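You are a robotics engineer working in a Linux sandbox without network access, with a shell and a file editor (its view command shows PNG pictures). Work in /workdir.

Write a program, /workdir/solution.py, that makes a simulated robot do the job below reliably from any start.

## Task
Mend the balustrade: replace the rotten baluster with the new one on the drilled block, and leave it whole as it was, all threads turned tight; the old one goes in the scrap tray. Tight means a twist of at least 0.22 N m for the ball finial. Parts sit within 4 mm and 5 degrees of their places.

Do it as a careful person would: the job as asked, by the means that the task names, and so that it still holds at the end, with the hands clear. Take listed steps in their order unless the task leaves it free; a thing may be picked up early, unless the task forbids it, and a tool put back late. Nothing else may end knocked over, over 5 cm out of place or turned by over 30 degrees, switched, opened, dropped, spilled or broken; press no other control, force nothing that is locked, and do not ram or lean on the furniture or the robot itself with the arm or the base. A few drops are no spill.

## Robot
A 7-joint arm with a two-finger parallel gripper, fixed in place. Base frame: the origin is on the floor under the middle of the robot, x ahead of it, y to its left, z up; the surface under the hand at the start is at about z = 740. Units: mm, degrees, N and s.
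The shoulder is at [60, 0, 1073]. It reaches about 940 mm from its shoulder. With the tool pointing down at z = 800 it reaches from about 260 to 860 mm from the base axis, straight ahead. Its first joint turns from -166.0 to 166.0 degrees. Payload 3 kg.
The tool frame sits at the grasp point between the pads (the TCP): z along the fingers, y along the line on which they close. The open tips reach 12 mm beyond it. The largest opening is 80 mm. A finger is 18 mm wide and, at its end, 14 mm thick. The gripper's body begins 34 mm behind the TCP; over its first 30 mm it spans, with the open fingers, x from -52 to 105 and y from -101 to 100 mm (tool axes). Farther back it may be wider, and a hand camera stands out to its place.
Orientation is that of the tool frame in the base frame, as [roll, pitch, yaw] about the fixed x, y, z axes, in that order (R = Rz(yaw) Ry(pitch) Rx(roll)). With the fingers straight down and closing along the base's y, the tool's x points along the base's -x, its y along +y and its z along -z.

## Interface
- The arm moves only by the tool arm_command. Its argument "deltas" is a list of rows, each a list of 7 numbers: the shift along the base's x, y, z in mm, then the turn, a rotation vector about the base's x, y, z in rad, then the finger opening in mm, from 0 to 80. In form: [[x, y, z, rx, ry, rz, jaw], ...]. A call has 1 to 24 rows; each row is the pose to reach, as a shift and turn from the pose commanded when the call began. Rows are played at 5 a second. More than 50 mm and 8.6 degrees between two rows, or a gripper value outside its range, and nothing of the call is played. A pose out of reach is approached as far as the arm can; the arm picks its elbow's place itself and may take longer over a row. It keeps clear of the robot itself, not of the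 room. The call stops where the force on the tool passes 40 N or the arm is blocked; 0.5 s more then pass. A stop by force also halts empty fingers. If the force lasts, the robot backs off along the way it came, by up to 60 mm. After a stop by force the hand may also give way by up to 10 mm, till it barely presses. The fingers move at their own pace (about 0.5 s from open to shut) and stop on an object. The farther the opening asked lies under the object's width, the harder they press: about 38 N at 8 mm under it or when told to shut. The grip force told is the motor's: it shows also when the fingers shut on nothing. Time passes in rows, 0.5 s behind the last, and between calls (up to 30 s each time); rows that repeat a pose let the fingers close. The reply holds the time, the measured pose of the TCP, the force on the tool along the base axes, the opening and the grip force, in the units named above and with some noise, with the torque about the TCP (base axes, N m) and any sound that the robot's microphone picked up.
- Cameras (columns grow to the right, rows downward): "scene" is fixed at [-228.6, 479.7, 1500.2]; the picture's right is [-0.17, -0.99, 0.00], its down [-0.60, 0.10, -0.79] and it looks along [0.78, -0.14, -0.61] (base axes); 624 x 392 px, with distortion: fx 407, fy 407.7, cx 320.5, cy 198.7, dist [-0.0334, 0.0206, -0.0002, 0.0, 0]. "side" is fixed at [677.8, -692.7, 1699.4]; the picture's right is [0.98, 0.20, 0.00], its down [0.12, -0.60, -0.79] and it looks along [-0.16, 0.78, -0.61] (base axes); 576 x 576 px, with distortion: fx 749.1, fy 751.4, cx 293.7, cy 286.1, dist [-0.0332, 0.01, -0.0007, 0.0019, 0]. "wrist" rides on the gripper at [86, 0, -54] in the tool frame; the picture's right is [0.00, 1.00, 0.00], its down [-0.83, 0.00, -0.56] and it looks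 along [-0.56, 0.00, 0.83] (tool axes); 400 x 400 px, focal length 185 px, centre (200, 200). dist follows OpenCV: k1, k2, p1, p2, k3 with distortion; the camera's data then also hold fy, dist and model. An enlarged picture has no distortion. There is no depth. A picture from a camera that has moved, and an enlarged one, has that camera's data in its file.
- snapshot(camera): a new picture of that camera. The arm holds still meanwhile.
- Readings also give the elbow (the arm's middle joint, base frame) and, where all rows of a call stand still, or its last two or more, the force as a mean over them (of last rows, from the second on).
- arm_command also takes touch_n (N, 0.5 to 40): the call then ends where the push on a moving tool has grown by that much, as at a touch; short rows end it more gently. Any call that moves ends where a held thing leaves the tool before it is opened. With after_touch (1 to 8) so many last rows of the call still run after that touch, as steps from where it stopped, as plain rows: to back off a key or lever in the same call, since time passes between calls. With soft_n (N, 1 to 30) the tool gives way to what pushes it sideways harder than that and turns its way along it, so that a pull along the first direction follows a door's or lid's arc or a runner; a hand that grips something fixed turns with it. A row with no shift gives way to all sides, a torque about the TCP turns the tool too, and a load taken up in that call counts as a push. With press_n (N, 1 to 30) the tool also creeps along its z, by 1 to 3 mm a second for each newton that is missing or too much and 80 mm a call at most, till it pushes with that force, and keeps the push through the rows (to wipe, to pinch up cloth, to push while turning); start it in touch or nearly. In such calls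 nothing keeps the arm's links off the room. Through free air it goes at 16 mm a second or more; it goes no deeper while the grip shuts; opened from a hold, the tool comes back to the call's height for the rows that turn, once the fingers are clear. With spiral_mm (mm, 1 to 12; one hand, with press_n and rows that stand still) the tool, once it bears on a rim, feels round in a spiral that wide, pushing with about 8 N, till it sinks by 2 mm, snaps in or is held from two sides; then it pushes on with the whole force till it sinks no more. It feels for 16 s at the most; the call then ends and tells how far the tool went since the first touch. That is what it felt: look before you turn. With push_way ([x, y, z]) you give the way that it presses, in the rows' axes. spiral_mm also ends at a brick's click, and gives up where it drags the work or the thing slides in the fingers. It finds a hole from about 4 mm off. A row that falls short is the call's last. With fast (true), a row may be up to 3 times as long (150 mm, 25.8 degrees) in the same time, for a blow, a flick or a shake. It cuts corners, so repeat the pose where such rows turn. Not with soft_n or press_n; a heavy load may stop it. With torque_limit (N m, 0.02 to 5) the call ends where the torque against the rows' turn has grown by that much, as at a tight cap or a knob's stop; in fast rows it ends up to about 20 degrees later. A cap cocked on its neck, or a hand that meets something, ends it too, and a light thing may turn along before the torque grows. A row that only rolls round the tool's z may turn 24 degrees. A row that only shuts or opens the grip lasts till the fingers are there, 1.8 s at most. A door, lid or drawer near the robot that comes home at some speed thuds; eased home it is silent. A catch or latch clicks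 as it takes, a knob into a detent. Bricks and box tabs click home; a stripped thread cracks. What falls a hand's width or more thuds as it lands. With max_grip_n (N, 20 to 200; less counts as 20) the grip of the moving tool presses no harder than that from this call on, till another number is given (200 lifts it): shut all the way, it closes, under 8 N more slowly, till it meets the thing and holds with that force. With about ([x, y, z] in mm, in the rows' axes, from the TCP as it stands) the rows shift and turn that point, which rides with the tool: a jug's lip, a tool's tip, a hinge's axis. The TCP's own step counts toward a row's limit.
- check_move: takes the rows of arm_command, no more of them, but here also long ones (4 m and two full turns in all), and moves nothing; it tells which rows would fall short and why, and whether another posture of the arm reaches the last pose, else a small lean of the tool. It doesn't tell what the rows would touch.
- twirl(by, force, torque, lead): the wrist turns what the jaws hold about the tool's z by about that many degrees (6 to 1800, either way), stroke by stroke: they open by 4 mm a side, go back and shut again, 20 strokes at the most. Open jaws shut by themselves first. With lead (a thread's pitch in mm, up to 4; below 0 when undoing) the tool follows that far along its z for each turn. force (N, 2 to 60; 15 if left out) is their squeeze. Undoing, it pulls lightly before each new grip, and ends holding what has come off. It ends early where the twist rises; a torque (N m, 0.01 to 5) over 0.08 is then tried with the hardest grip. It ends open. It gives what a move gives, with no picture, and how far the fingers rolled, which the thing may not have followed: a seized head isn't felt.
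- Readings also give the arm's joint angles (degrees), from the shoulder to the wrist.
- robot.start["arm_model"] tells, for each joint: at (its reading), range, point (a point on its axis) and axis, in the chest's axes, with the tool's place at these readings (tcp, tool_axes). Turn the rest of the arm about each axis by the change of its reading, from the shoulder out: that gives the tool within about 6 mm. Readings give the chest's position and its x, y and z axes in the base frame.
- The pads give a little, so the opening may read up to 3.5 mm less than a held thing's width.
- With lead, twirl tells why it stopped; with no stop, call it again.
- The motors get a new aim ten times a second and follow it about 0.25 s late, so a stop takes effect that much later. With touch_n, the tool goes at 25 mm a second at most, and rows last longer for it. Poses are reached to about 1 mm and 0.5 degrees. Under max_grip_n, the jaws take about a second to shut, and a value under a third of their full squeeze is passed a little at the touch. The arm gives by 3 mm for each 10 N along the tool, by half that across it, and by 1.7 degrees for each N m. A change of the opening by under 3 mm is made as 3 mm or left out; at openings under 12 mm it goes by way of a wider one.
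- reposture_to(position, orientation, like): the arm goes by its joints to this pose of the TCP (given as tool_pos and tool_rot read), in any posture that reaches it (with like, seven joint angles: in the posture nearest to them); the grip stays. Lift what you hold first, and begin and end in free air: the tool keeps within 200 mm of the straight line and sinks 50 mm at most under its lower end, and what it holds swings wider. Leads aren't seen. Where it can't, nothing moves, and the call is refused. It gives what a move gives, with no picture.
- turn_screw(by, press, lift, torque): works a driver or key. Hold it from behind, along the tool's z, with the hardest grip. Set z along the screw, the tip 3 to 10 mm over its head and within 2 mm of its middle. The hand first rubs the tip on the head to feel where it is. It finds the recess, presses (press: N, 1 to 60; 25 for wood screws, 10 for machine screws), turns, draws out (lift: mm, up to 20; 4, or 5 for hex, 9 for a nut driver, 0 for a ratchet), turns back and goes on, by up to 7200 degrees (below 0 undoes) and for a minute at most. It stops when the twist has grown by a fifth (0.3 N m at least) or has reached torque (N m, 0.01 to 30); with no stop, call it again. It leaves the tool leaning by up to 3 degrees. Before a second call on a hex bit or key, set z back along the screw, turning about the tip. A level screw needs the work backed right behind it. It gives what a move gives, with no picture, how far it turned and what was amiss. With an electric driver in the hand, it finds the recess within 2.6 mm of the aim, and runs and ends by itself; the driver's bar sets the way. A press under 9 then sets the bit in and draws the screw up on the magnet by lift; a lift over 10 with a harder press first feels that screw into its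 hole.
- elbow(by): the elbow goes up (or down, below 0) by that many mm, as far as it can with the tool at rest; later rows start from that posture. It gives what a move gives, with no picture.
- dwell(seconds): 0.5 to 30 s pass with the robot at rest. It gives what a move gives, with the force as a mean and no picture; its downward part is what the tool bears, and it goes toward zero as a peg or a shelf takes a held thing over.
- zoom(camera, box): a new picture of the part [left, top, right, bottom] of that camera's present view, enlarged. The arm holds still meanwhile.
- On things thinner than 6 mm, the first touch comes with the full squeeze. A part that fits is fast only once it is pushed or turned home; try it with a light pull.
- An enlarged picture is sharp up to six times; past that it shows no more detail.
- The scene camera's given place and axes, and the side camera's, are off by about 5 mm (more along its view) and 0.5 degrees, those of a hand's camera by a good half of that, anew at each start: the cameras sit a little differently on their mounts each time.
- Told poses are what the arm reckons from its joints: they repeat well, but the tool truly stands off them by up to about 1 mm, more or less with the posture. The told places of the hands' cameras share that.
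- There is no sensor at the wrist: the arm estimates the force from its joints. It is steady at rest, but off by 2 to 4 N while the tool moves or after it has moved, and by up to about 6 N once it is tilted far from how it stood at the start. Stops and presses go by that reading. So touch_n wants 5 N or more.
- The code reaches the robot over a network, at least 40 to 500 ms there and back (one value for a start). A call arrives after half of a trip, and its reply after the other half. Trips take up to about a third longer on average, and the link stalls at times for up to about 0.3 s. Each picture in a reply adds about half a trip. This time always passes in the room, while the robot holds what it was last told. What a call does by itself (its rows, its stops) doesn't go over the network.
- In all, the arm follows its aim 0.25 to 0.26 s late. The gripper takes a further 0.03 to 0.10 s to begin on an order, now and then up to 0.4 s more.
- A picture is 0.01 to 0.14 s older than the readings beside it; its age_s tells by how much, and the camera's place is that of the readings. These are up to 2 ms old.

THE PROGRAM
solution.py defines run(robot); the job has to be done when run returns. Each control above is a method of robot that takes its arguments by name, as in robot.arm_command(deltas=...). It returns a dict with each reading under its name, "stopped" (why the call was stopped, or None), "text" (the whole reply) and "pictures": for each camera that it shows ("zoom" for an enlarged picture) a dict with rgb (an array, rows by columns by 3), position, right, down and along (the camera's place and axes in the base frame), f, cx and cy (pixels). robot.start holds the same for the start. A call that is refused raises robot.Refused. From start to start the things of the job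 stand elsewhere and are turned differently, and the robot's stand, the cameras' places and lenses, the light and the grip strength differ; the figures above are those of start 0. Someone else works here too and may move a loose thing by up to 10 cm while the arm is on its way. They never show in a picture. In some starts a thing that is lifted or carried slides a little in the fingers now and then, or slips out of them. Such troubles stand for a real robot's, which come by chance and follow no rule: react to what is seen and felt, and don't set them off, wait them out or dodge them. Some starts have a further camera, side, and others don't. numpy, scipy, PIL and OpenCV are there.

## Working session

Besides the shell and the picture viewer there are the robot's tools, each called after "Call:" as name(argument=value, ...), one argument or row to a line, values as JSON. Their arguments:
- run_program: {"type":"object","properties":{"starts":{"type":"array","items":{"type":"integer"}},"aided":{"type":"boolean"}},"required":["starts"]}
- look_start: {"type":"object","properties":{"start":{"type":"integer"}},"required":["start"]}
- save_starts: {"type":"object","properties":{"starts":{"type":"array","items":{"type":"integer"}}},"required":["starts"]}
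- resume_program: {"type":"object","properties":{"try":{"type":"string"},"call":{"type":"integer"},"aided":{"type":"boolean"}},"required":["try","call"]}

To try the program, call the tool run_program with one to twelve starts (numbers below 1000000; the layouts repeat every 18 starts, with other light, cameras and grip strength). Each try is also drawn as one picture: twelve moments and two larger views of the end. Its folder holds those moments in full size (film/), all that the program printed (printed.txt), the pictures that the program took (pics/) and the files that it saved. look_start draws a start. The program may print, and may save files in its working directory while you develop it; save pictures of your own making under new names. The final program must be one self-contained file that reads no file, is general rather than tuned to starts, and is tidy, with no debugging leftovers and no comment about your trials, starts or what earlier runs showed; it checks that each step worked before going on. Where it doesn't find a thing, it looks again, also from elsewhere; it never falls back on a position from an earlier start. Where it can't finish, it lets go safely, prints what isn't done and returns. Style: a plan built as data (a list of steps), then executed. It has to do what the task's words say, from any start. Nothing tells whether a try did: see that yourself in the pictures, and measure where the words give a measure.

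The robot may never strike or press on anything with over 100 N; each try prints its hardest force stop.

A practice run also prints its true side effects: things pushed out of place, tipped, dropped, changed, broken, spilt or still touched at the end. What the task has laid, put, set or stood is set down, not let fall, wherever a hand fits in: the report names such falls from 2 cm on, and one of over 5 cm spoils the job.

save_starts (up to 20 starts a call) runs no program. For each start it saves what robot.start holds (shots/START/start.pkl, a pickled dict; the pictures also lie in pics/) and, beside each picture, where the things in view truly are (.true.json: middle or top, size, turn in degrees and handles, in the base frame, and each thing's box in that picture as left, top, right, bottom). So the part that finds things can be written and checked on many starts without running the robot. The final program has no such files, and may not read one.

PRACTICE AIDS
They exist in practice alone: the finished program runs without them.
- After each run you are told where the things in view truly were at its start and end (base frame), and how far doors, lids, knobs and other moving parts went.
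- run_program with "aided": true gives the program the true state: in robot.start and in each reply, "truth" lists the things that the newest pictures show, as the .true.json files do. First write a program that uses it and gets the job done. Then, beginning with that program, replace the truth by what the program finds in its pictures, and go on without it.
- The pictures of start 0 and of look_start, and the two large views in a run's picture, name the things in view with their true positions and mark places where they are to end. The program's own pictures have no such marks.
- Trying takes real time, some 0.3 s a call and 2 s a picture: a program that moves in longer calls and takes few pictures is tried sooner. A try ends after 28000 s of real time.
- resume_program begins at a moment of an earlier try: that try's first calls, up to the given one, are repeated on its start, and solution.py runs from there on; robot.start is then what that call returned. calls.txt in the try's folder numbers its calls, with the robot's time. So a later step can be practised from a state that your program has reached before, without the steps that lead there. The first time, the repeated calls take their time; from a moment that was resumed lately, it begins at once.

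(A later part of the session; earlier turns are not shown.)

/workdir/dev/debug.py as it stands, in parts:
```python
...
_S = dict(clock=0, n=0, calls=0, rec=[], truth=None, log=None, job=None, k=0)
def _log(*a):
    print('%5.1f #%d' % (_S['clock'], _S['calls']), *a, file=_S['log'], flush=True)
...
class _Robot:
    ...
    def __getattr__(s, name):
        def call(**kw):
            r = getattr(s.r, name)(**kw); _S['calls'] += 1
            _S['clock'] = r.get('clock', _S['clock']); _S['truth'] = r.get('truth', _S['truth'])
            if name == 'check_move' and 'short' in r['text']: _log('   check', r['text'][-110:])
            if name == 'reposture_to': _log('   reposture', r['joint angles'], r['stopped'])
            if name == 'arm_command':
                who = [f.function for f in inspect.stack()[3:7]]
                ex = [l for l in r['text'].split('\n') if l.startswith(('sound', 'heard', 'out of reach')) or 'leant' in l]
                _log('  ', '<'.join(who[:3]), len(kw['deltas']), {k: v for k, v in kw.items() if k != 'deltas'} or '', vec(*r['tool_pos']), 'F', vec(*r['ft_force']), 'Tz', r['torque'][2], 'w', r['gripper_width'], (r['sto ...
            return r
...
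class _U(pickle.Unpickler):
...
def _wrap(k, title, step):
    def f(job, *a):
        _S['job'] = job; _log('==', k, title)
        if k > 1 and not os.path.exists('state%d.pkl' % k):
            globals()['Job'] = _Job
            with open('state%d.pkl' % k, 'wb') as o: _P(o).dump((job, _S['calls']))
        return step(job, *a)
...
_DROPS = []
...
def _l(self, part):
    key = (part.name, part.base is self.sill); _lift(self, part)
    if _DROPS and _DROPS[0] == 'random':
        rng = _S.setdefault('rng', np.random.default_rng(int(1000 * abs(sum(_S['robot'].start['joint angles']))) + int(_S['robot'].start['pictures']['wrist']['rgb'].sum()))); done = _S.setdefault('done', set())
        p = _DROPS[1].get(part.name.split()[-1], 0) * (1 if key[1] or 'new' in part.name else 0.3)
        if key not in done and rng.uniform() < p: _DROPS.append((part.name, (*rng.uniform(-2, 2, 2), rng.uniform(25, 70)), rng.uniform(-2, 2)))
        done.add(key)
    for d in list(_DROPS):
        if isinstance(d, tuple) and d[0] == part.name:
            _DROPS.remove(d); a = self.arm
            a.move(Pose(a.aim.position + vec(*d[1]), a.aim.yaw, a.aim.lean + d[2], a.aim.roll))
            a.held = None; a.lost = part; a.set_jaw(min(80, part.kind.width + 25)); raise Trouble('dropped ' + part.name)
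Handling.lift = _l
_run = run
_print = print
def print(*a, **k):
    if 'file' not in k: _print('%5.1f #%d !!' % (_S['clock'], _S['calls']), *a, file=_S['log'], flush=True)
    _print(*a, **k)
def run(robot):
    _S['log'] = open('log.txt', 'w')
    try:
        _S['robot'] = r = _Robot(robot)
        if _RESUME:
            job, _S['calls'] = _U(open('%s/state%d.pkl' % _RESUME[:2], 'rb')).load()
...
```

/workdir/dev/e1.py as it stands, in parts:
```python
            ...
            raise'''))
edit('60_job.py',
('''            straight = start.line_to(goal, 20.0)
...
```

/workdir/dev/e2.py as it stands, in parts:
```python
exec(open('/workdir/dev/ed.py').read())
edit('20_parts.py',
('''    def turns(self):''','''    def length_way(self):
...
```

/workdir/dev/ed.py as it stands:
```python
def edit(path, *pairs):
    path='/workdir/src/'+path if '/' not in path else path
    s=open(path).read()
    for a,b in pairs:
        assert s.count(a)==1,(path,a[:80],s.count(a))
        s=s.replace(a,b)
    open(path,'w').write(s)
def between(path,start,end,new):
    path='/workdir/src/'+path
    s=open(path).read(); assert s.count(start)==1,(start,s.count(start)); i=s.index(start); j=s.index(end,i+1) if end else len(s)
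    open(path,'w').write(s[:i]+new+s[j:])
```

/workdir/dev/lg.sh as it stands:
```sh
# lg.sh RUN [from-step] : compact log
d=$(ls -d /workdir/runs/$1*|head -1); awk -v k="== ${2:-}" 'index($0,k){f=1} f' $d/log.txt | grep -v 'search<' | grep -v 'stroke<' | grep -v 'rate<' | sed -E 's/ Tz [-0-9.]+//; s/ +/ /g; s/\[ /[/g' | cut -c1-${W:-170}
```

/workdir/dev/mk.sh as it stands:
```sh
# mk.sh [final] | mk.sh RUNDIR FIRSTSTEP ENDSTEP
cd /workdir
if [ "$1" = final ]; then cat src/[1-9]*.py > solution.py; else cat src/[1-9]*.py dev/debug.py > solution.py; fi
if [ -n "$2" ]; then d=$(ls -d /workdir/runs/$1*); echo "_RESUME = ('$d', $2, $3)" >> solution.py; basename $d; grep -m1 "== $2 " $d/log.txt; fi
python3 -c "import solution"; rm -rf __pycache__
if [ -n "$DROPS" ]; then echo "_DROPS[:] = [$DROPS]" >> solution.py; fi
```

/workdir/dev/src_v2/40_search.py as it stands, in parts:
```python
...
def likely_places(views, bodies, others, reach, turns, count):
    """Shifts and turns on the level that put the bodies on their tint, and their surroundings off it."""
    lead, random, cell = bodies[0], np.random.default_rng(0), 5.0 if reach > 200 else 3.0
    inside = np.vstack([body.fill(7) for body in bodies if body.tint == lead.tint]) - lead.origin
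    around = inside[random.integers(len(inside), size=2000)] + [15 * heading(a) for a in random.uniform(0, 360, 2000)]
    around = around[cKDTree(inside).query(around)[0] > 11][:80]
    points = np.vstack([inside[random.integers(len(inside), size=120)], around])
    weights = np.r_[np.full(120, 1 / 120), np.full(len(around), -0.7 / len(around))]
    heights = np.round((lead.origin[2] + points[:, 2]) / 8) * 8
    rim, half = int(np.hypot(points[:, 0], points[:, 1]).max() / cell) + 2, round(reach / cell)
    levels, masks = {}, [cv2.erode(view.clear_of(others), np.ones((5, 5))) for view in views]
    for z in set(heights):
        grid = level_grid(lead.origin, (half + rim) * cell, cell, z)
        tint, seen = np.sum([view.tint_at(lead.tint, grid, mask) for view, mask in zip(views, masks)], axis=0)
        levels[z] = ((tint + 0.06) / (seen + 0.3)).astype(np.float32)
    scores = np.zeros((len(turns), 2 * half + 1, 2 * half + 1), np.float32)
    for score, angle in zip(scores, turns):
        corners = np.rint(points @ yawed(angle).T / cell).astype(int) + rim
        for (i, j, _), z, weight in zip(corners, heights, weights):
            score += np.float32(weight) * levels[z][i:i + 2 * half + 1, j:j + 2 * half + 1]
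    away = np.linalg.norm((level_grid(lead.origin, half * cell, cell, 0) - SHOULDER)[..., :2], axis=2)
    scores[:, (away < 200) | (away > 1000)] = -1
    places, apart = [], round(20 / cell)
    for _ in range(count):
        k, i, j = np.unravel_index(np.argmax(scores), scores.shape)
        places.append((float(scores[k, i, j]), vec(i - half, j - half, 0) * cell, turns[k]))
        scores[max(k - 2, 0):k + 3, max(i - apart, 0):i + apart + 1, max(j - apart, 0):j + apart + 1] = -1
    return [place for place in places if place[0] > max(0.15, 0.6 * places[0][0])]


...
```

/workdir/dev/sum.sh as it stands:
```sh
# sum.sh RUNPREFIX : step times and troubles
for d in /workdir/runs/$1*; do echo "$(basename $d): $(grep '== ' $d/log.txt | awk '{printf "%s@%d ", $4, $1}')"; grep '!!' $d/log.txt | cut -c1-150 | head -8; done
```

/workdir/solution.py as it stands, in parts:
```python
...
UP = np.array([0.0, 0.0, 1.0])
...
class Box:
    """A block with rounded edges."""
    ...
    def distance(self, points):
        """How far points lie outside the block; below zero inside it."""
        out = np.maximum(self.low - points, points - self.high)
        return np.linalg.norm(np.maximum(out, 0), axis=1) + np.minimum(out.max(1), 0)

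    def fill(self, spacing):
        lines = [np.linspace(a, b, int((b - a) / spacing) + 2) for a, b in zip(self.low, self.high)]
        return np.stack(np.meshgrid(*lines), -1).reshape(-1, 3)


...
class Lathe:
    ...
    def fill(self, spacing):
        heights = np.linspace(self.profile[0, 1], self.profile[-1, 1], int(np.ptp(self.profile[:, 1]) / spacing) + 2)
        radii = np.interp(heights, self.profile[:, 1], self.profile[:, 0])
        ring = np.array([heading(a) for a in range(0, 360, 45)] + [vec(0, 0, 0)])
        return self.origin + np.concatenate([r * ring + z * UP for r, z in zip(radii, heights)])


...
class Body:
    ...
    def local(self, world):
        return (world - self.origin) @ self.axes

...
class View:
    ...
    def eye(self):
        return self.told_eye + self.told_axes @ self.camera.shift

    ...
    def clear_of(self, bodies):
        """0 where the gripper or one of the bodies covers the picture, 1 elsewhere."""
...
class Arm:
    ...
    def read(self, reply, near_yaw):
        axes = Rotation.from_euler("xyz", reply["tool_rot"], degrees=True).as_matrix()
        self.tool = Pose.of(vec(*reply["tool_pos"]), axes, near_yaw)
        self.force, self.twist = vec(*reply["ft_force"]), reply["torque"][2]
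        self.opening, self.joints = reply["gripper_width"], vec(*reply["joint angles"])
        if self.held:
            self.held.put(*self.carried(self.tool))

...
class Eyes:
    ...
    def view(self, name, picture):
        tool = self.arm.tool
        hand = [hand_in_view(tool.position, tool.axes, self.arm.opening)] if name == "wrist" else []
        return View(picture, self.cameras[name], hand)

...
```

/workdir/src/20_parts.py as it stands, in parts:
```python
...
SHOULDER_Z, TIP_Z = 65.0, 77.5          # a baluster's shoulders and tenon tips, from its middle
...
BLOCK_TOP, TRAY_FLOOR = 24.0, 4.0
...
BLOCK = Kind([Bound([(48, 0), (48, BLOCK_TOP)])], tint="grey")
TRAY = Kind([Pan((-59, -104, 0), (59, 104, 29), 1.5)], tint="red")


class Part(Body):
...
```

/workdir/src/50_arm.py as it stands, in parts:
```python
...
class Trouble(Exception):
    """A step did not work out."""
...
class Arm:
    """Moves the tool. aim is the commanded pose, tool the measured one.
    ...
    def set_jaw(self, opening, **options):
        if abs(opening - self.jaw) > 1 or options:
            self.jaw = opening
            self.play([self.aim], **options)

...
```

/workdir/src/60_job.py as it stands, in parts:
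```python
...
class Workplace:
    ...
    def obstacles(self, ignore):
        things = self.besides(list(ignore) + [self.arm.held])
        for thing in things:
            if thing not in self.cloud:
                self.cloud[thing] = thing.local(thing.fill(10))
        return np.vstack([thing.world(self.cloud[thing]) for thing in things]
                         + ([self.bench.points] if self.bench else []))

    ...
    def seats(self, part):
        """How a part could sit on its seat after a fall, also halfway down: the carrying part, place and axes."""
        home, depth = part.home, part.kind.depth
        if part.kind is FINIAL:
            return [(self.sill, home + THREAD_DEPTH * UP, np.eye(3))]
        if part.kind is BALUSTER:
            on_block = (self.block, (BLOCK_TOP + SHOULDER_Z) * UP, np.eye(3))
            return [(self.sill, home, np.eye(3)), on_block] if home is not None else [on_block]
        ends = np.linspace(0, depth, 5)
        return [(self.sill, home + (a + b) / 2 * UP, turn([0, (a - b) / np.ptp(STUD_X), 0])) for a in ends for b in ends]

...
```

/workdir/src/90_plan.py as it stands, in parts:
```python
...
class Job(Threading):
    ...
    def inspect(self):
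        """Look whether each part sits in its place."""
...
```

Call:
resume_program(
  try="034_start21",
  call=175,
  aided=true,
)

```text
start 21: the program ran to its end; ended at 505 s after 29 calls; force stops 0; side effects: none; picture: runs/036_start21/film.png
truly, at the start (base frame, mm): balustrade sill middle [467.0, 552.0, 846.0], turned -32.0 degrees; baluster middle [398.0, 595.0, 841.0], turned -32.0 degrees; baluster middle [246.0, 514.0, 829.0], turned -65.0 degrees; baluster middle [489.0, 538.0, 841.0], turned -32.0 degrees; baluster middle [535.0, 509.0, 841.0], turned -32.0 degrees; drilled rail middle [467.0, 552.0, 913.0], turned -32.0 degrees; handrail middle [467.0, 552.0, 931.0], turned -32.0 degrees; ball finial middle [352.0, 623.0, 965.0], turned -32.0 degrees; ball finial middle [581.0, 480.0, 965.0], turned -32.0 degrees; rotten baluster middle [444.0, 566.0, 841.0], turned -32.0 degrees; scrap tray top [79.0, 720.0, 744.0], turned 138.0 degrees
truly, at the end (base frame, mm): balustrade sill middle [465.0, 548.0, 846.0], turned -32.0 degrees; baluster middle [397.0, 592.0, 841.0], turned -33.0 degrees; baluster middle [246.0, 516.0, 829.0], turned -67.0 degrees; baluster middle [488.0, 534.0, 841.0], turned -33.0 degrees; baluster middle [533.0, 505.0, 841.0], turned -33.0 degrees; drilled rail middle [465.0, 549.0, 913.0], turned -32.0 degrees; handrail middle [179.0, 630.0, 751.0], turned -131.0 degrees; ball finial middle [279.0, 331.0, 763.0], turned -19.0 degrees; ball finial middle [125.0, 431.0, 756.0], turned -80.0 degrees; rotten baluster middle [442.0, 563.0, 841.0], turned -33.0 degrees; scrap tray top [79.0, 720.0, 744.0], turned 138.0 degrees; drilled block middle [246.0, 516.0, 752.0], turned -68.0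 degrees; scrap tray middle [79.0, 720.0, 755.0], turned 138.0 degrees; leaflet middle [171.0, 1050.0, 873.0], turned -54.0 degrees
The balustrade is mended.
```

```bash
cd /workdir && python3 - <<'E'
exec(open('/workdir/dev/ed.py').read())
edit('/workdir/dev/debug.py',
("            if name == 'reposture_to':","            if 'limit at 40' in (r.get('stopped') or ''): _log('   FORCE', r['stopped'])\n            if name == 'reposture_to':"))
E
sh dev/mk.sh; tail -2 solution.py | cut -c1-80
```

```text
    except Exception: print(traceback.format_exc()[-900:])
    finally: pickle.dump(_S['rec'], open('rec.pkl', 'wb')); pickle.dump(_fits, o
```

Call:
run_program(
  starts=[32,37,46,47,48,50],
  aided=true,
)

```text
start 32: the program ran to its end; ended at 810 s after 420 calls; force stops 0; side effects: none; picture: runs/037_start32/film.png
truly, at the start (base frame, mm): balustrade sill middle [536.0, 243.0, 846.0], turned 4.0 degrees; baluster middle [456.0, 237.0, 841.0], turned 4.0 degrees; baluster middle [675.0, -28.0, 829.0], turned -70.0 degrees; baluster middle [563.0, 245.0, 841.0], turned 4.0 degrees; baluster middle [617.0, 249.0, 841.0], turned 4.0 degrees; drilled rail middle [536.0, 243.0, 913.0], turned 4.0 degrees; handrail middle [536.0, 243.0, 931.0], turned 4.0 degrees; ball finial middle [402.0, 233.0, 965.0], turned 4.0 degrees; ball finial middle [671.0, 253.0, 965.0], turned 4.0 degrees; rotten baluster middle [510.0, 241.0, 841.0], turned 4.0 degrees; scrap tray top [324.0, 465.0, 744.0], turned -45.0 degrees
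truly, at the end (base frame, mm): balustrade sill middle [540.0, 243.0, 846.0], turned 4.0 degrees; baluster middle [459.0, 237.0, 841.0], turned 4.0 degrees; baluster middle [513.0, 241.0, 841.0], turned -33.0 degrees; baluster middle [567.0, 245.0, 841.0], turned 4.0 degrees; baluster middle [620.0, 249.0, 841.0], turned 4.0 degrees; drilled rail middle [540.0, 244.0, 913.0], turned 4.0 degrees; handrail middle [540.0, 243.0, 931.0], turned 5.0 degrees; ball finial middle [405.0, 234.0, 965.0], turned -82.0 degrees; ball finial middle [674.0, 253.0, 965.0], turned -139.0 degrees; rotten baluster middle [317.0, 464.0, 757.0], turned 136.0 degrees; scrap tray top [324.0, 466.0, 744.0], turned -45.0 degrees
The balustrade is mended.

start 37: the program ran to its end; ended at 1058 s after 373 calls; force stops 0; side effects: none; picture: runs/037_start37/film.png
truly, at the start (base frame, mm): balustrade sill middle [782.0, 310.0, 846.0], turned -61.0 degrees; baluster middle [743.0, 381.0, 841.0], turned -61.0 degrees; baluster middle [522.0, 147.0, 829.0], turned -54.0 degrees; baluster middle [796.0, 286.0, 841.0], turned -61.0 degrees; baluster middle [822.0, 239.0, 841.0], turned -61.0 degrees; drilled rail middle [782.0, 310.0, 913.0], turned -61.0 degrees; handrail middle [782.0, 310.0, 931.0], turned -61.0 degrees; ball finial middle [716.0, 428.0, 965.0], turned -61.0 degrees; ball finial middle [849.0, 192.0, 965.0], turned -61.0 degrees; rotten baluster middle [769.0, 333.0, 841.0], turned -61.0 degrees; scrap tray top [452.0, 442.0, 744.0], turned -26.0 degrees; scrap tray middle [452.0, 442.0, 755.0], turned -26.0 degrees
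truly, at the end (base frame, mm): balustrade sill middle [784.0, 310.0, 846.0], turned -61.0 degrees; baluster middle [744.0, 381.0, 841.0], turned -61.0 degrees; baluster middle [522.0, 147.0, 829.0], turned -54.0 degrees; baluster middle [797.0, 287.0, 841.0], turned -61.0 degrees; baluster middle [823.0, 239.0, 841.0], turned -61.0 degrees; drilled rail middle [239.0, 430.0, 747.0], turned -63.0 degrees; handrail middle [716.0, 51.0, 751.0], turned -86.0 degrees; ball finial middle [239.0, 630.0, 763.0], turned -91.0 degrees; ball finial middle [341.0, 572.0, 763.0], turned 128.0 degrees; rotten baluster middle [454.0, 444.0, 757.0], turned -25.0 degrees; scrap tray top [452.0, 442.0, 744.0], turned -26.0 degrees
lift the handrail off: the handrail slipped out
lay the rotten baluster in the tray: the rotten baluster slipped out
lay the rotten baluster in the tray: the rotten baluster is not to be found
lay the rotten baluster in the tray: the rotten baluster is not to be found
lay the rotten baluster in the tray: the rotten baluster is not to be found
Not done: lay the rotten baluster in the tray; put the new baluster in; put the drilled rail back; put the handrail back; screw the second finial tight; screw the first finial tight; check the balustrade; stand clear

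start 46: the program ran to its end; ended at 1131 s after 579 calls; force stops 0; side effects: none; picture: runs/037_start46/film.png
truly, at the start (base frame, mm): balustrade sill middle [803.0, 238.0, 846.0], turned -71.0 degrees; baluster middle [777.0, 315.0, 841.0], turned -71.0 degrees; baluster middle [595.0, 38.0, 829.0], turned -79.0 degrees; baluster middle [812.0, 212.0, 841.0], turned -71.0 degrees; baluster middle [829.0, 161.0, 841.0], turned -71.0 degrees; drilled rail middle [803.0, 238.0, 913.0], turned -71.0 degrees; handrail middle [803.0, 238.0, 931.0], turned -71.0 degrees; ball finial middle [760.0, 366.0, 965.0], turned -71.0 degrees; ball finial middle [846.0, 110.0, 965.0], turned -71.0 degrees; rotten baluster middle [795.0, 264.0, 841.0], turned -71.0 degrees; scrap tray top [431.0, 332.0, 744.0], turned -176.0 degrees; scrap tray middle [431.0, 332.0, 755.0], turned -176.0 degrees
truly, at the end (base frame, mm): balustrade sill middle [805.0, 236.0, 846.0], turned -72.0 degrees; baluster middle [780.0, 313.0, 841.0], turned -72.0 degrees; baluster middle [797.0, 262.0, 841.0], turned -5.0 degrees; baluster middle [814.0, 210.0, 841.0], turned -71.0 degrees; baluster middle [830.0, 159.0, 841.0], turned -71.0 degrees; drilled rail middle [804.0, 235.0, 913.0], turned -72.0 degrees; handrail middle [805.0, 235.0, 931.0], turned -72.0 degrees; ball finial middle [763.0, 364.0, 965.0], turned -152.0 degrees; ball finial middle [848.0, 108.0, 965.0], turned 173.0 degrees; rotten baluster middle [430.0, 337.0, 757.0], turned 4.0 degrees; scrap tray top [431.0, 331.0, 744.0], turned -176.0 degrees
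The balustrade is mended.

start 47: the program ran to its end; ended at 750 s after 415 calls; force stops 0; side effects: none; picture: runs/037_start47/film.png
truly, at the start (base frame, mm): balustrade sill middle [670.0, -227.0, 846.0], turned -46.0 degrees; baluster middle [614.0, -169.0, 841.0], turned -46.0 degrees; baluster middle [585.0, -516.0, 829.0], turned -61.0 degrees; baluster middle [689.0, -247.0, 841.0], turned -46.0 degrees; baluster middle [726.0, -286.0, 841.0], turned -46.0 degrees; drilled rail middle [670.0, -227.0, 913.0], turned -46.0 degrees; handrail middle [670.0, -227.0, 931.0], turned -46.0 degrees; ball finial middle [577.0, -130.0, 965.0], turned -46.0 degrees; ball finial middle [763.0, -325.0, 965.0], turned -46.0 degrees; rotten baluster middle [651.0, -208.0, 841.0], turned -46.0 degrees; scrap tray top [608.0, 100.0, 744.0], turned -90.0 degrees
truly, at the end (base frame, mm): balustrade sill middle [672.0, -233.0, 846.0], turned -47.0 degrees; baluster middle [616.0, -174.0, 841.0], turned -46.0 degrees; baluster middle [653.0, -213.0, 841.0], turned 88.0 degrees; baluster middle [690.0, -252.0, 841.0], turned -44.0 degrees; baluster middle [727.0, -292.0, 841.0], turned -46.0 degrees; drilled rail middle [671.0, -234.0, 913.0], turned -47.0 degrees; handrail middle [672.0, -233.0, 931.0], turned -47.0 degrees; ball finial middle [579.0, -135.0, 965.0], turned -161.0 degrees; ball finial middle [764.0, -331.0, 965.0], turned 110.0 degrees; rotten baluster middle [611.0, 101.0, 757.0], turned 89.0 degrees; scrap tray top [608.0, 100.0, 744.0], turned -90.0 degrees
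The balustrade is mended.

start 48: the program ran to its end; ended at 842 s after 415 calls; force stops 0; side effects: none; picture: runs/037_start48/film.png
truly, at the start (base frame, mm): balustrade sill middle [516.0, 411.0, 846.0], turned -75.0 degrees; baluster middle [495.0, 490.0, 841.0], turned -75.0 degrees; baluster middle [721.0, 227.0, 829.0], turned -67.0 degrees; baluster middle [523.0, 385.0, 841.0], turned -75.0 degrees; baluster middle [537.0, 333.0, 841.0], turned -75.0 degrees; drilled rail middle [516.0, 411.0, 913.0], turned -75.0 degrees; handrail middle [516.0, 411.0, 931.0], turned -75.0 degrees; ball finial middle [481.0, 542.0, 965.0], turned -75.0 degrees; ball finial middle [551.0, 281.0, 965.0], turned -75.0 degrees; rotten baluster middle [509.0, 437.0, 841.0], turned -75.0 degrees; scrap tray top [289.0, 571.0, 744.0], turned -45.0 degrees
truly, at the end (base frame, mm): balustrade sill middle [512.0, 418.0, 846.0], turned -77.0 degrees; baluster middle [493.0, 496.0, 841.0], turned -77.0 degrees; baluster middle [505.0, 444.0, 841.0], turned -13.0 degrees; baluster middle [518.0, 392.0, 841.0], turned -77.0 degrees; baluster middle [530.0, 339.0, 841.0], turned -77.0 degrees; drilled rail middle [512.0, 418.0, 913.0], turned -76.0 degrees; handrail middle [512.0, 419.0, 931.0], turned -76.0 degrees; ball finial middle [480.0, 549.0, 965.0], turned 127.0 degrees; ball finial middle [543.0, 287.0, 965.0], turned 122.0 degrees; rotten baluster middle [282.0, 569.0, 757.0], turned 135.0 degrees; scrap tray top [289.0, 571.0, 744.0], turned -45.0 degrees
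The balustrade is mended.

start 50: the program ran to its end; ended at 773 s after 418 calls; force stops 0; side effects: none; picture: runs/037_start50/film.png
truly, at the start (base frame, mm): balustrade sill middle [536.0, 243.0, 846.0], turned 4.0 degrees; baluster middle [456.0, 237.0, 841.0], turned 4.0 degrees; baluster middle [675.0, -28.0, 829.0], turned -70.0 degrees; baluster middle [563.0, 245.0, 841.0], turned 4.0 degrees; baluster middle [617.0, 249.0, 841.0], turned 4.0 degrees; drilled rail middle [536.0, 243.0, 913.0], turned 4.0 degrees; handrail middle [536.0, 243.0, 931.0], turned 4.0 degrees; ball finial middle [402.0, 233.0, 965.0], turned 4.0 degrees; ball finial middle [671.0, 253.0, 965.0], turned 4.0 degrees; rotten baluster middle [510.0, 241.0, 841.0], turned 4.0 degrees; scrap tray top [324.0, 465.0, 744.0], turned -45.0 degrees; scrap tray middle [324.0, 465.0, 755.0], turned -45.0 degrees
truly, at the end (base frame, mm): balustrade sill middle [534.0, 245.0, 846.0], turned 3.0 degrees; baluster middle [453.0, 241.0, 841.0], turned 4.0 degrees; baluster middle [507.0, 243.0, 841.0], turned 86.0 degrees; baluster middle [561.0, 247.0, 841.0], turned 4.0 degrees; baluster middle [615.0, 249.0, 841.0], turned 3.0 degrees; drilled rail middle [535.0, 245.0, 913.0], turned 3.0 degrees; handrail middle [535.0, 245.0, 931.0], turned 3.0 degrees; ball finial middle [400.0, 238.0, 965.0], turned -93.0 degrees; ball finial middle [669.0, 252.0, 965.0], turned -97.0 degrees; rotten baluster middle [317.0, 463.0, 757.0], turned 135.0 degrees; scrap tray top [325.0, 466.0, 744.0], turned -45.0 degrees
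The balustrade is mended.
```

```bash
cd /workdir && W=165 sh dev/lg.sh 037_start37 7 | sed 's/ J .*//' | cut -c1-170 | sed -n 10,30p; grep -A200 'rotten baluster slipped' runs/037_start37*/log.txt | grep 'rate<' | head -14 | cut -c1-130; sh dev/sum.sh 037 | cut -c1-200
```

```text
512.9 #218 pull<lift<_l 7 {'touch_n': 9} [771.8 333.2 917.4] F [0. 0.4 -1.4] w 24.3
517.8 #219 hop<travel<look_from_above 20 [379.1 358.6 1180.3] F [-0.5 1.8 -0.3] w 24.3
517.8 #220 fit125 confirm<locate v31 tray 1 0.89 [451.1 442.1 738.9] yaw 153.8 tilt 0.0 d [-0.7 1. -1.2] true [452.0, 442.0, 755.0] -26.0 0
517.8 #221 fit126 check_hold<lay_in_tray v32 rotten baluster 1 0.95 [374.7 352.4 1129.3] yaw 172.1 tilt 7.8 d [0.6 -0.7 -0. ] true [373.0, 352.0, 1130.0] -8.0 8
524.4 #223 hop<travel<lay_in_tray 16 [456.4 452.5 902.5] F [-1.5 0.1 -1.4] w 23.9
524.4 #224 fit127 confirm<locate v33 tray 1 0.77 [453.9 441.8 738.9] yaw 155.5 tilt 0.0 d [2.9 -0.3 -0. ] true [452.0, 442.0, 755.0] -26.0 0
524.4 #225 fit128 check_hold<lay_in_tray v34 rotten baluster 1 0.93 [468.8 474.8 854.9] yaw -175.7 tilt 30.0 d [0.4 -0.1 -2.8] true [468.0, 475.0, 855.0] 4.0 30
529.0 #226 lay_in_tray<scrap<f 8 {'touch_n': 10} [458.7 450.7 865.4] F [-2. 0.2 0. ] w 23.9
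530.2 #227 lay_in_tray<scrap<f 1 {'max_grip_n': 20} [458.6 450.7 865.1] F [-2.1 0.4 -0.8] w 24.3
533.1 #228 scrap<f<attempt 12 {'touch_n': 14} [443.1 417.1 827.1] F [-1.1 1.7 0.6] w 14.4 stopped in row 6: the held thing left the tool; the commanded pose is now t
533.1 #228 !! lay the rotten baluster in the tray: the rotten baluster slipped out
534.4 #229 recover<attempt<<genexpr> 1 [442.9 417.3 827.1] F [-1. 1.6 0.6] w 32.7
536.0 #230 move<recover<attempt 4 [434.3 397.8 867.1] F [-1.1 1.5 -0.7] w 32.7
540.1 #231 hop<travel<look_from_above 16 [350. 423. 1160.] F [-0.4 1.8 -0.9] w 32.7
543.9 #233 hop<travel<look_from_above 12 [468.7 334.5 1159.5] F [-1.7 1.5 0.6] w 32.7
543.9 #234 fit129 confirm<find_anew v36 sill 4 0.92 [784.2 309.3 739.5] yaw 119.1 tilt 0.0 d [-0.5 -0.7 0. ] true [784.0, 310.0, 846.0] -61.0 0
553.9 #235 hop<travel<look_from_above 20 [566.9 553.6 1069.7] F [-1. 0.5 -0.5] w 32.7
557.9 #237 hop<travel<look_from_above 13 [617.5 478.9 1070.5] F [-1.5 0.9 0. ] w 32.7
561.9 #239 hop<travel<look_from_above 13 [662.1 502.2 1070.1] F [-1.5 0.2 -0.2] w 32.7
572.1 #241 hop<travel<look_from_above 8 [557.9 452.8 1159.1] F [-0.8 0.1 -0.9] w 32.7
578.4 #243 hop<travel<look_from_above 24 [420. 494.9 1159.9] F [-0.1 0.5 0. ] w 32.7
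543.9 #234 fit130 rate<find_rest v36 rotten baluster 1 0.19 [772.  336.4 843.4] yaw 119.1 tilt 1.2 d [1.  3.6 2.9] true [744.0, 38
543.9 #234 fit131 rate<find_rest v36 rotten baluster 1 0.74 [521.8 146.6 828.6] yaw 0.0 tilt 0.4 d [-0.5 -0.5 -0.4] true [522.0, 1
543.9 #234 fit140 rate<find_rest v36 rotten baluster 1 0.35 [535.9 607.1 752.8] yaw -132.5 tilt 90.0 d [ 2.9 -2.7  0.6] true [454.
543.9 #234 fit149 rate<find_rest v36 rotten baluster 1 0.36 [546.3 575.5 790. ] yaw 43.4 tilt 90.0 d [ 5.8 -1.   1.8] true [454.0,
543.9 #234 fit158 rate<find_rest v36 rotten baluster 1 0.37 [553.8 584.  771. ] yaw 37.2 tilt 82.8 d [ 5.2 -5.6  1.2] true [454.0,
543.9 #234 fit167 rate<find_rest v36 rotten baluster 1 0.46 [443.9 650.  805.5] yaw -121.3 tilt 69.8 d [ 0.8  2.7 -0.3] true [454.
543.9 #234 fit176 rate<find_rest v36 rotten baluster 1 0.46 [458.7 647.8 791.9] yaw 20.7 tilt 59.0 d [-4.3  2.  -0. ] true [454.0,
543.9 #234 fit185 rate<find_rest v36 rotten baluster 1 0.41 [470.3 609.3 827.9] yaw -95.9 tilt 52.6 d [ 1.4 -2.6 -0.1] true [454.0
543.9 #234 fit194 rate<find_rest v36 rotten baluster 1 0.52 [659.  560.8 809. ] yaw 137.2 tilt 16.6 d [ 0.7  0.8 -2.2] true [744.0
543.9 #234 fit203 rate<find_rest v36 rotten baluster 1 0.45 [650.1 546.5 847.8] yaw 139.8 tilt 27.1 d [-0.2  0.4  0.6] true [744.0
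561.9 #240 fit204 rate<find_rest v39 rotten baluster 1 0.00 [771.  332.8 840.5] yaw 119.1 tilt 0.0 d [0. 0. 0.] true [797.0, 287.0
561.9 #240 fit205 rate<find_rest v39 rotten baluster 1 0.00 [522.3 147.  829.1] yaw -0.0 tilt 0.0 d [0. 0. 0.] true [522.0, 147.0,
561.9 #240 fit214 rate<find_rest v39 rotten baluster 1 0.31 [601.6 582.8 748.2] yaw 53.5 tilt 90.1 d [-3.4  1.7 -4. ] true [454.0,
561.9 #240 fit223 rate<find_rest v39 rotten baluster 1 0.26 [682.3 593.1 786.3] yaw 145.0 tilt 90.0 d [ 0.2 -0.1 -1.8] true [744.0
037_start32: 0@0 1@19 2@33 3@152 4@278 5@320 6@355 7@360 8@403 9@441 10@480 11@520 12@656 13@799 14@806 
809.5 #420 !! The balustrade is mended.
037_start37: 0@0 1@21 2@37 3@281 4@402 4@457 5@457 6@493 7@498 
430.6 #177 !! lift the handrail off: the handrail slipped out
533.1 #228 !! lay the rotten baluster in the tray: the rotten baluster slipped out
702.3 #278 !! lay the rotten baluster in the tray: the rotten baluster is not to be found
871.9 #324 !! lay the rotten baluster in the tray: the rotten baluster is not to be found
1044.6 #372 !! lay the rotten baluster in the tray: the rotten baluster is not to be found
1057.8 #373 !! Not done: lay the rotten baluster in the tray; put the new baluster in; put the drilled rail back; put the handrail back; screw the sec
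037_start46: 0@0 1@19 2@33 3@235 4@433 5@470 6@505 7@511 8@548 9@583 10@622 11@660 12@873 13@1121 14@1127 
1131.0 #579 !! The balustrade is mended.
037_start47: 0@0 1@18 2@28 3@141 4@251 5@282 6@316 7@321 8@362 9@400 10@436 11@471 12@612 13@738 14@746 
749.6 #415 !! The balustrade is mended.
037_start48: 0@0 1@21 2@37 3@162 4@291 5@323 6@358 7@363 8@408 9@450 10@492 11@533 12@683 13@829 14@838 
841.9 #415 !! The balustrade is mended.
037_start50: 0@0 1@18 2@37 3@152 4@271 5@305 6@337 7@342 8@385 9@424 10@461 11@497 12@637 13@763 14@770 
773.3 #418 !! The balustrade is mended.
```

```bash
cd /workdir && python3 dev/vf.py 037_start37 400 3 127 128 v35 v36 140 v40; grep -h 'scrap<f<attempt' runs/0[23]*/log.txt | grep touch_n | sed -E 's/ +/ /g; s/ J .*//' | cut -c1-150 | awk '{print $7,$8,$9,$10,$(NF>22?18:NF-1),$(NF>22?19:NF),$20,$21,$22,$23}' | head -40 | tr '\n' ';'
```

```text
[ 47.8 681.7 774.1] w 24.4    ;[287.8 501.1 773.5] F w 24.4    ;[395.5 467.6 773.2] F w 24.4    ;[513.9 151.6 773.1] F w 24.1    ;[215.1 498.8 774. ] w 24.3    ;[ 0.3 638.7 778.7] w 24.0    ;[427.7 397. 774.5] F w 24.4    ;[427. 382.9 772.8] F w 24.3    ;[650.3 98.3 770.7] F w 24.5    ;[ 80. 712.9 773.9] w 24.5    ;[215.4 498.7 777.8] F w 24.5    ;[146.4 711.9 773.5] F w 24.2    ;[251.4 536.8 772.7] F w 24.1    ;[487.4 337.2 775.2] F w 24.2    ;[ 431.8 -288.4 772. w 24.3 24.3   ;[358.8 500.6 774.3] F w 24.5    ;[253. 395.5 774.5] F w 24.3    ;[285.7 429.7 773.1] F w 24.6    ;[428.6 396.6 774.6] F w 24.5    ;[432.7 281.6 774.2] F w 24.4    ;[656.6 100.9 774.1] F w 24.3    ;[285.9 431.5 773.2] F w 24.7    ;[286.2 430.7 773.4] F w 24.4    ;[443.1 417.1 827.1] F stopped in row 6: the held;[427.1 382.1 774.3] F w 24.4    ;[655.9 100.8 773.4] F w 24.4    ;[250.1 537. 773.7] F w 24.3    ;[285.8 430.8 772.9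] F w 24.6    ;
```

View /workdir/dev/m.png

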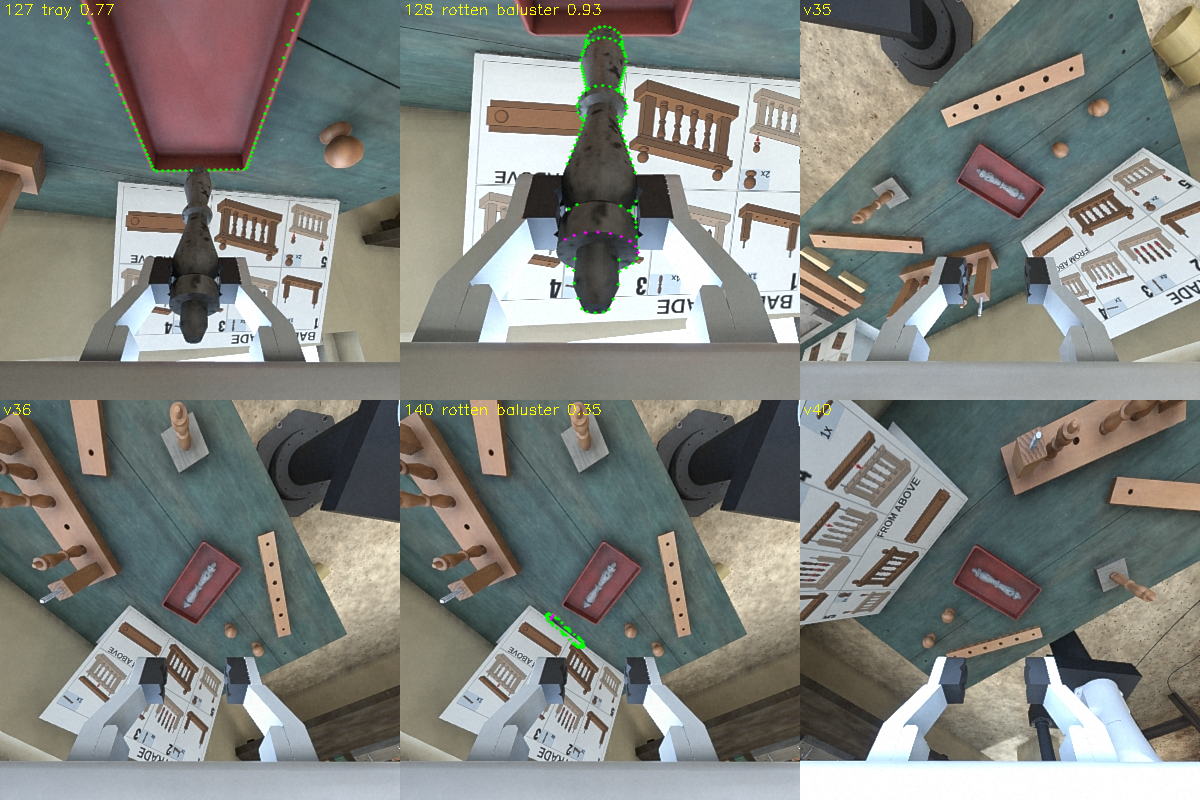

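```bash
cd /workdir && python3 - <<'E'
exec(open('/workdir/dev/ed.py').read())
edit('40_search.py',
('''    levels, masks = {}, [cv2.erode(view.clear_of(others), np.ones((5, 5))) for view in views]
''','''    hiding = [body for body in others if not isinstance(body.solids[0], Pan)]
    levels, masks = {}, [cv2.erode(view.clear_of(hiding), np.ones((5, 5))) for view in views]
'''))
edit('20_parts.py',
('''tint="red")
''','''tint="red")
TRAY_HOLLOW = Box((-48, -93, 1), (48, 93, 99))
'''))
edit('60_job.py',
('''                self.cloud[thing] = thing.local(thing.fill(10))
''','''                cloud = thing.local(thing.fill(10))
                self.cloud[thing] = cloud[TRAY_HOLLOW.distance(cloud) > 0] if thing is self.tray else cloud
'''),
('''            on_block = (self.block, (BLOCK_TOP + SHOULDER_Z) * UP, np.eye(3))
            return [(self.sill, home, np.eye(3)), on_block] if home is not None else [on_block]
''','''            on_block = [(self.block, (BLOCK_TOP + SHOULDER_Z) * UP, np.eye(3))] if part.tint == "wood" else []
            return on_block + ([(self.sill, home, np.eye(3))] if home is not None else [])
'''))
E
sh dev/mk.sh 037_start37 7 15; echo "_LOST='rotten baluster'" >> solution.py
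```

```text
037_start37
498.6 #209 == 7 lay the rotten baluster in the tray
```

Call:
resume_program(
  try="037_start37",
  call=230,
  aided=true,
)

```text
start 37: the program ran to its end; ended at 1257 s after 322 calls; force stops 0; side effects: none; picture: runs/038_start37/film.png
truly, at the start (base frame, mm): balustrade sill middle [782.0, 310.0, 846.0], turned -61.0 degrees; baluster middle [743.0, 381.0, 841.0], turned -61.0 degrees; baluster middle [522.0, 147.0, 829.0], turned -54.0 degrees; baluster middle [796.0, 286.0, 841.0], turned -61.0 degrees; baluster middle [822.0, 239.0, 841.0], turned -61.0 degrees; drilled rail middle [782.0, 310.0, 913.0], turned -61.0 degrees; handrail middle [782.0, 310.0, 931.0], turned -61.0 degrees; ball finial middle [716.0, 428.0, 965.0], turned -61.0 degrees; ball finial middle [849.0, 192.0, 965.0], turned -61.0 degrees; rotten baluster middle [769.0, 333.0, 841.0], turned -61.0 degrees; scrap tray top [452.0, 442.0, 744.0], turned -26.0 degrees; scrap tray middle [452.0, 442.0, 755.0], turned -26.0 degrees
truly, at the end (base frame, mm): balustrade sill middle [786.0, 307.0, 846.0], turned -61.0 degrees; baluster middle [747.0, 377.0, 841.0], turned -61.0 degrees; baluster middle [773.0, 330.0, 841.0], turned 17.0 degrees; baluster middle [799.0, 283.0, 841.0], turned -61.0 degrees; baluster middle [825.0, 236.0, 841.0], turned -61.0 degrees; drilled rail middle [786.0, 307.0, 913.0], turned -61.0 degrees; handrail middle [785.0, 307.0, 931.0], turned -61.0 degrees; ball finial middle [721.0, 425.0, 965.0], turned -8.0 degrees; ball finial middle [852.0, 189.0, 965.0], turned 119.0 degrees; rotten baluster middle [454.0, 444.0, 757.0], turned -25.0 degrees; scrap tray top [452.0, 442.0, 744.0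], turned -26.0 degrees; drilled block middle [522.0, 147.0, 752.0], turned -54.0 degrees
The balustrade is mended.
```

```bash
cd /workdir && for f in $(grep -l 'left the tool' runs/0[2-3]*/log.txt); do echo $f; grep -B2 'left the tool' $f | grep -v ' fit' | sed -E 's/ +/ /g; s/ J .*//; s/Tz [-0-9.]+//' | cut -c1-120; done; grep -A90 'handrail slipped' runs/037_start37*/log.txt | grep 'rate<' | awk '$8>0.7' | tail -1 | cut -c1-170
```

```text
runs/021_start3/log.txt
490.5 #222 shut_on<take<put_in 1 {'max_grip_n': 200} [200. 648.1 755. ] F [0.8 1.4 0.3]  w 50.2 
492.4 #223 pull<lift<take 5 {'touch_n': 9} [199.9 648.3 768.7] F [-0.2 1.3 -3.7]  w 50.2 
494.0 #224 travel<sight_guides<seat 16 [199.6 648.3 879.1] F [-0.5 1.4 0.4]  w 40.6 stopped in row 3: the held thing lef
runs/024_start12/log.txt
135.2 #59 move<comes_away<unscrew 1 [551.3 281.7 978.1] F [-0.4 -0.5 -0.1]  w 33.2 
137.1 #60 pull<lift<unscrew 5 {'touch_n': 9} [551.2 282.8 993.9] F [ 0.2 -1.4 -0.9]  w 33.2 
139.6 #61 travel<set_down<take_off_finial 24 [ 525.4 316.8 1053.6] F [-0.4 -0.5 0.2]  w 24.5 stopped in row 6: the held 
runs/024_start14/log.txt
453.0 #208 !! lay the rotten baluster in the tray: the arm was stopped (the pose was not reached)
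458.7 #209 travel<set_down<recover 24 [ 759.8 -147.2 1156.2] F [ 0.3 -0.8 -0.6]  w 24.4 
460.8 #210 travel<set_down<recover 14 [ 772.8 -188.3 1038. ] F [0.9 0.5 1.4]  w 15.2 stopped in row 8: the held thing le
runs/037_start37/log.txt
422.5 #174 pull<lift<_l 9 {'touch_n': 9} [785.3 310.2 979.4] F [-0.8 0.8 -2.4]  w 50.2
422.5 #175 check nd (1 is at the shoulder); short by 2.0 mm and 40.0 degrees; another posture of the arm reaches the las
430.6 #177 hop<travel<set_down 23 [719.8 49.8 870.8] F [-1.3 0. 0.5]  w 40.3 stopped in row 19: the held thing left the 
--
529.0 #226 lay_in_tray<scrap<f 8 {'touch_n': 10} [458.7 450.7 865.4] F [-2. 0.2 0. ]  w 23.9
530.2 #227 lay_in_tray<scrap<f 1 {'max_grip_n': 20} [458.6 450.7 865.1] F [-2.1 0.4 -0.8]  w 24.3
533.1 #228 scrap<f<attempt 12 {'touch_n': 14} [443.1 417.1 827.1] F [-1.1 1.7 0.6]  w 14.4 stopped in row 6: the held th
457.1 #189 fit116 rate<find_rest v23 handrail 1 0.88 [717.3  51.1 750.3] yaw 93.7 tilt 0.2 d [ 0.   0.  -0.7] true [716.0, 51.0, 751.0] -86.0 0
```

```bash
cd /workdir && python3 - <<'E'
exec(open('/workdir/dev/ed.py').read())
edit('/workdir/dev/debug.py',
("    for d in list(_DROPS):\n","""    if _DROPS and _DROPS[0] == 'timed':
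        rng = _S.setdefault('rng', np.random.default_rng(int(1000 * abs(sum(_S['robot'].start['joint angles']))) + int(_S['robot'].start['pictures']['wrist']['rgb'].sum()))); done = _S.setdefault('done', set())
        key = (part.name, _S['k'] > 7); _S['fuse'] = None
        if key not in done and rng.uniform() < _DROPS[1].get(part.name.split()[-1], 0): _S['fuse'] = int(rng.integers(1, 32))
        done.add(key)
    for d in list(_DROPS):
"""),
("Handling.lift = _l\n","""Handling.lift = _l
_follow = Arm.follow
def _f(self, poses):
    if self.held and _S.get('fuse'):
        if _S['fuse'] <= len(poses):
            _follow(self, poses[:_S['fuse']]); _S['fuse'] = None; part = self.lost = self.held; self.held = None
            self.set_jaw(min(80, part.kind.width + 25)); raise Trouble('dropped %s at %s' % (part.name, self.tool.position.round()))
        _S['fuse'] -= len(poses)
    return _follow(self, poses)
Arm.follow = _f
"""),
("        _S['job'] = job; _log","        _S['job'] = job; _S['k'] = k; _log"),
("for f in inspect.stack()[3:7]]","for f in inspect.stack()[3:9] if f.function not in ('_f', 'follow')]"))
E
DROPS="'timed', dict(finial=0.45, baluster=0.5, rail=0.3, handrail=0.3)" sh dev/mk.sh
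```

```text
(no output)
```

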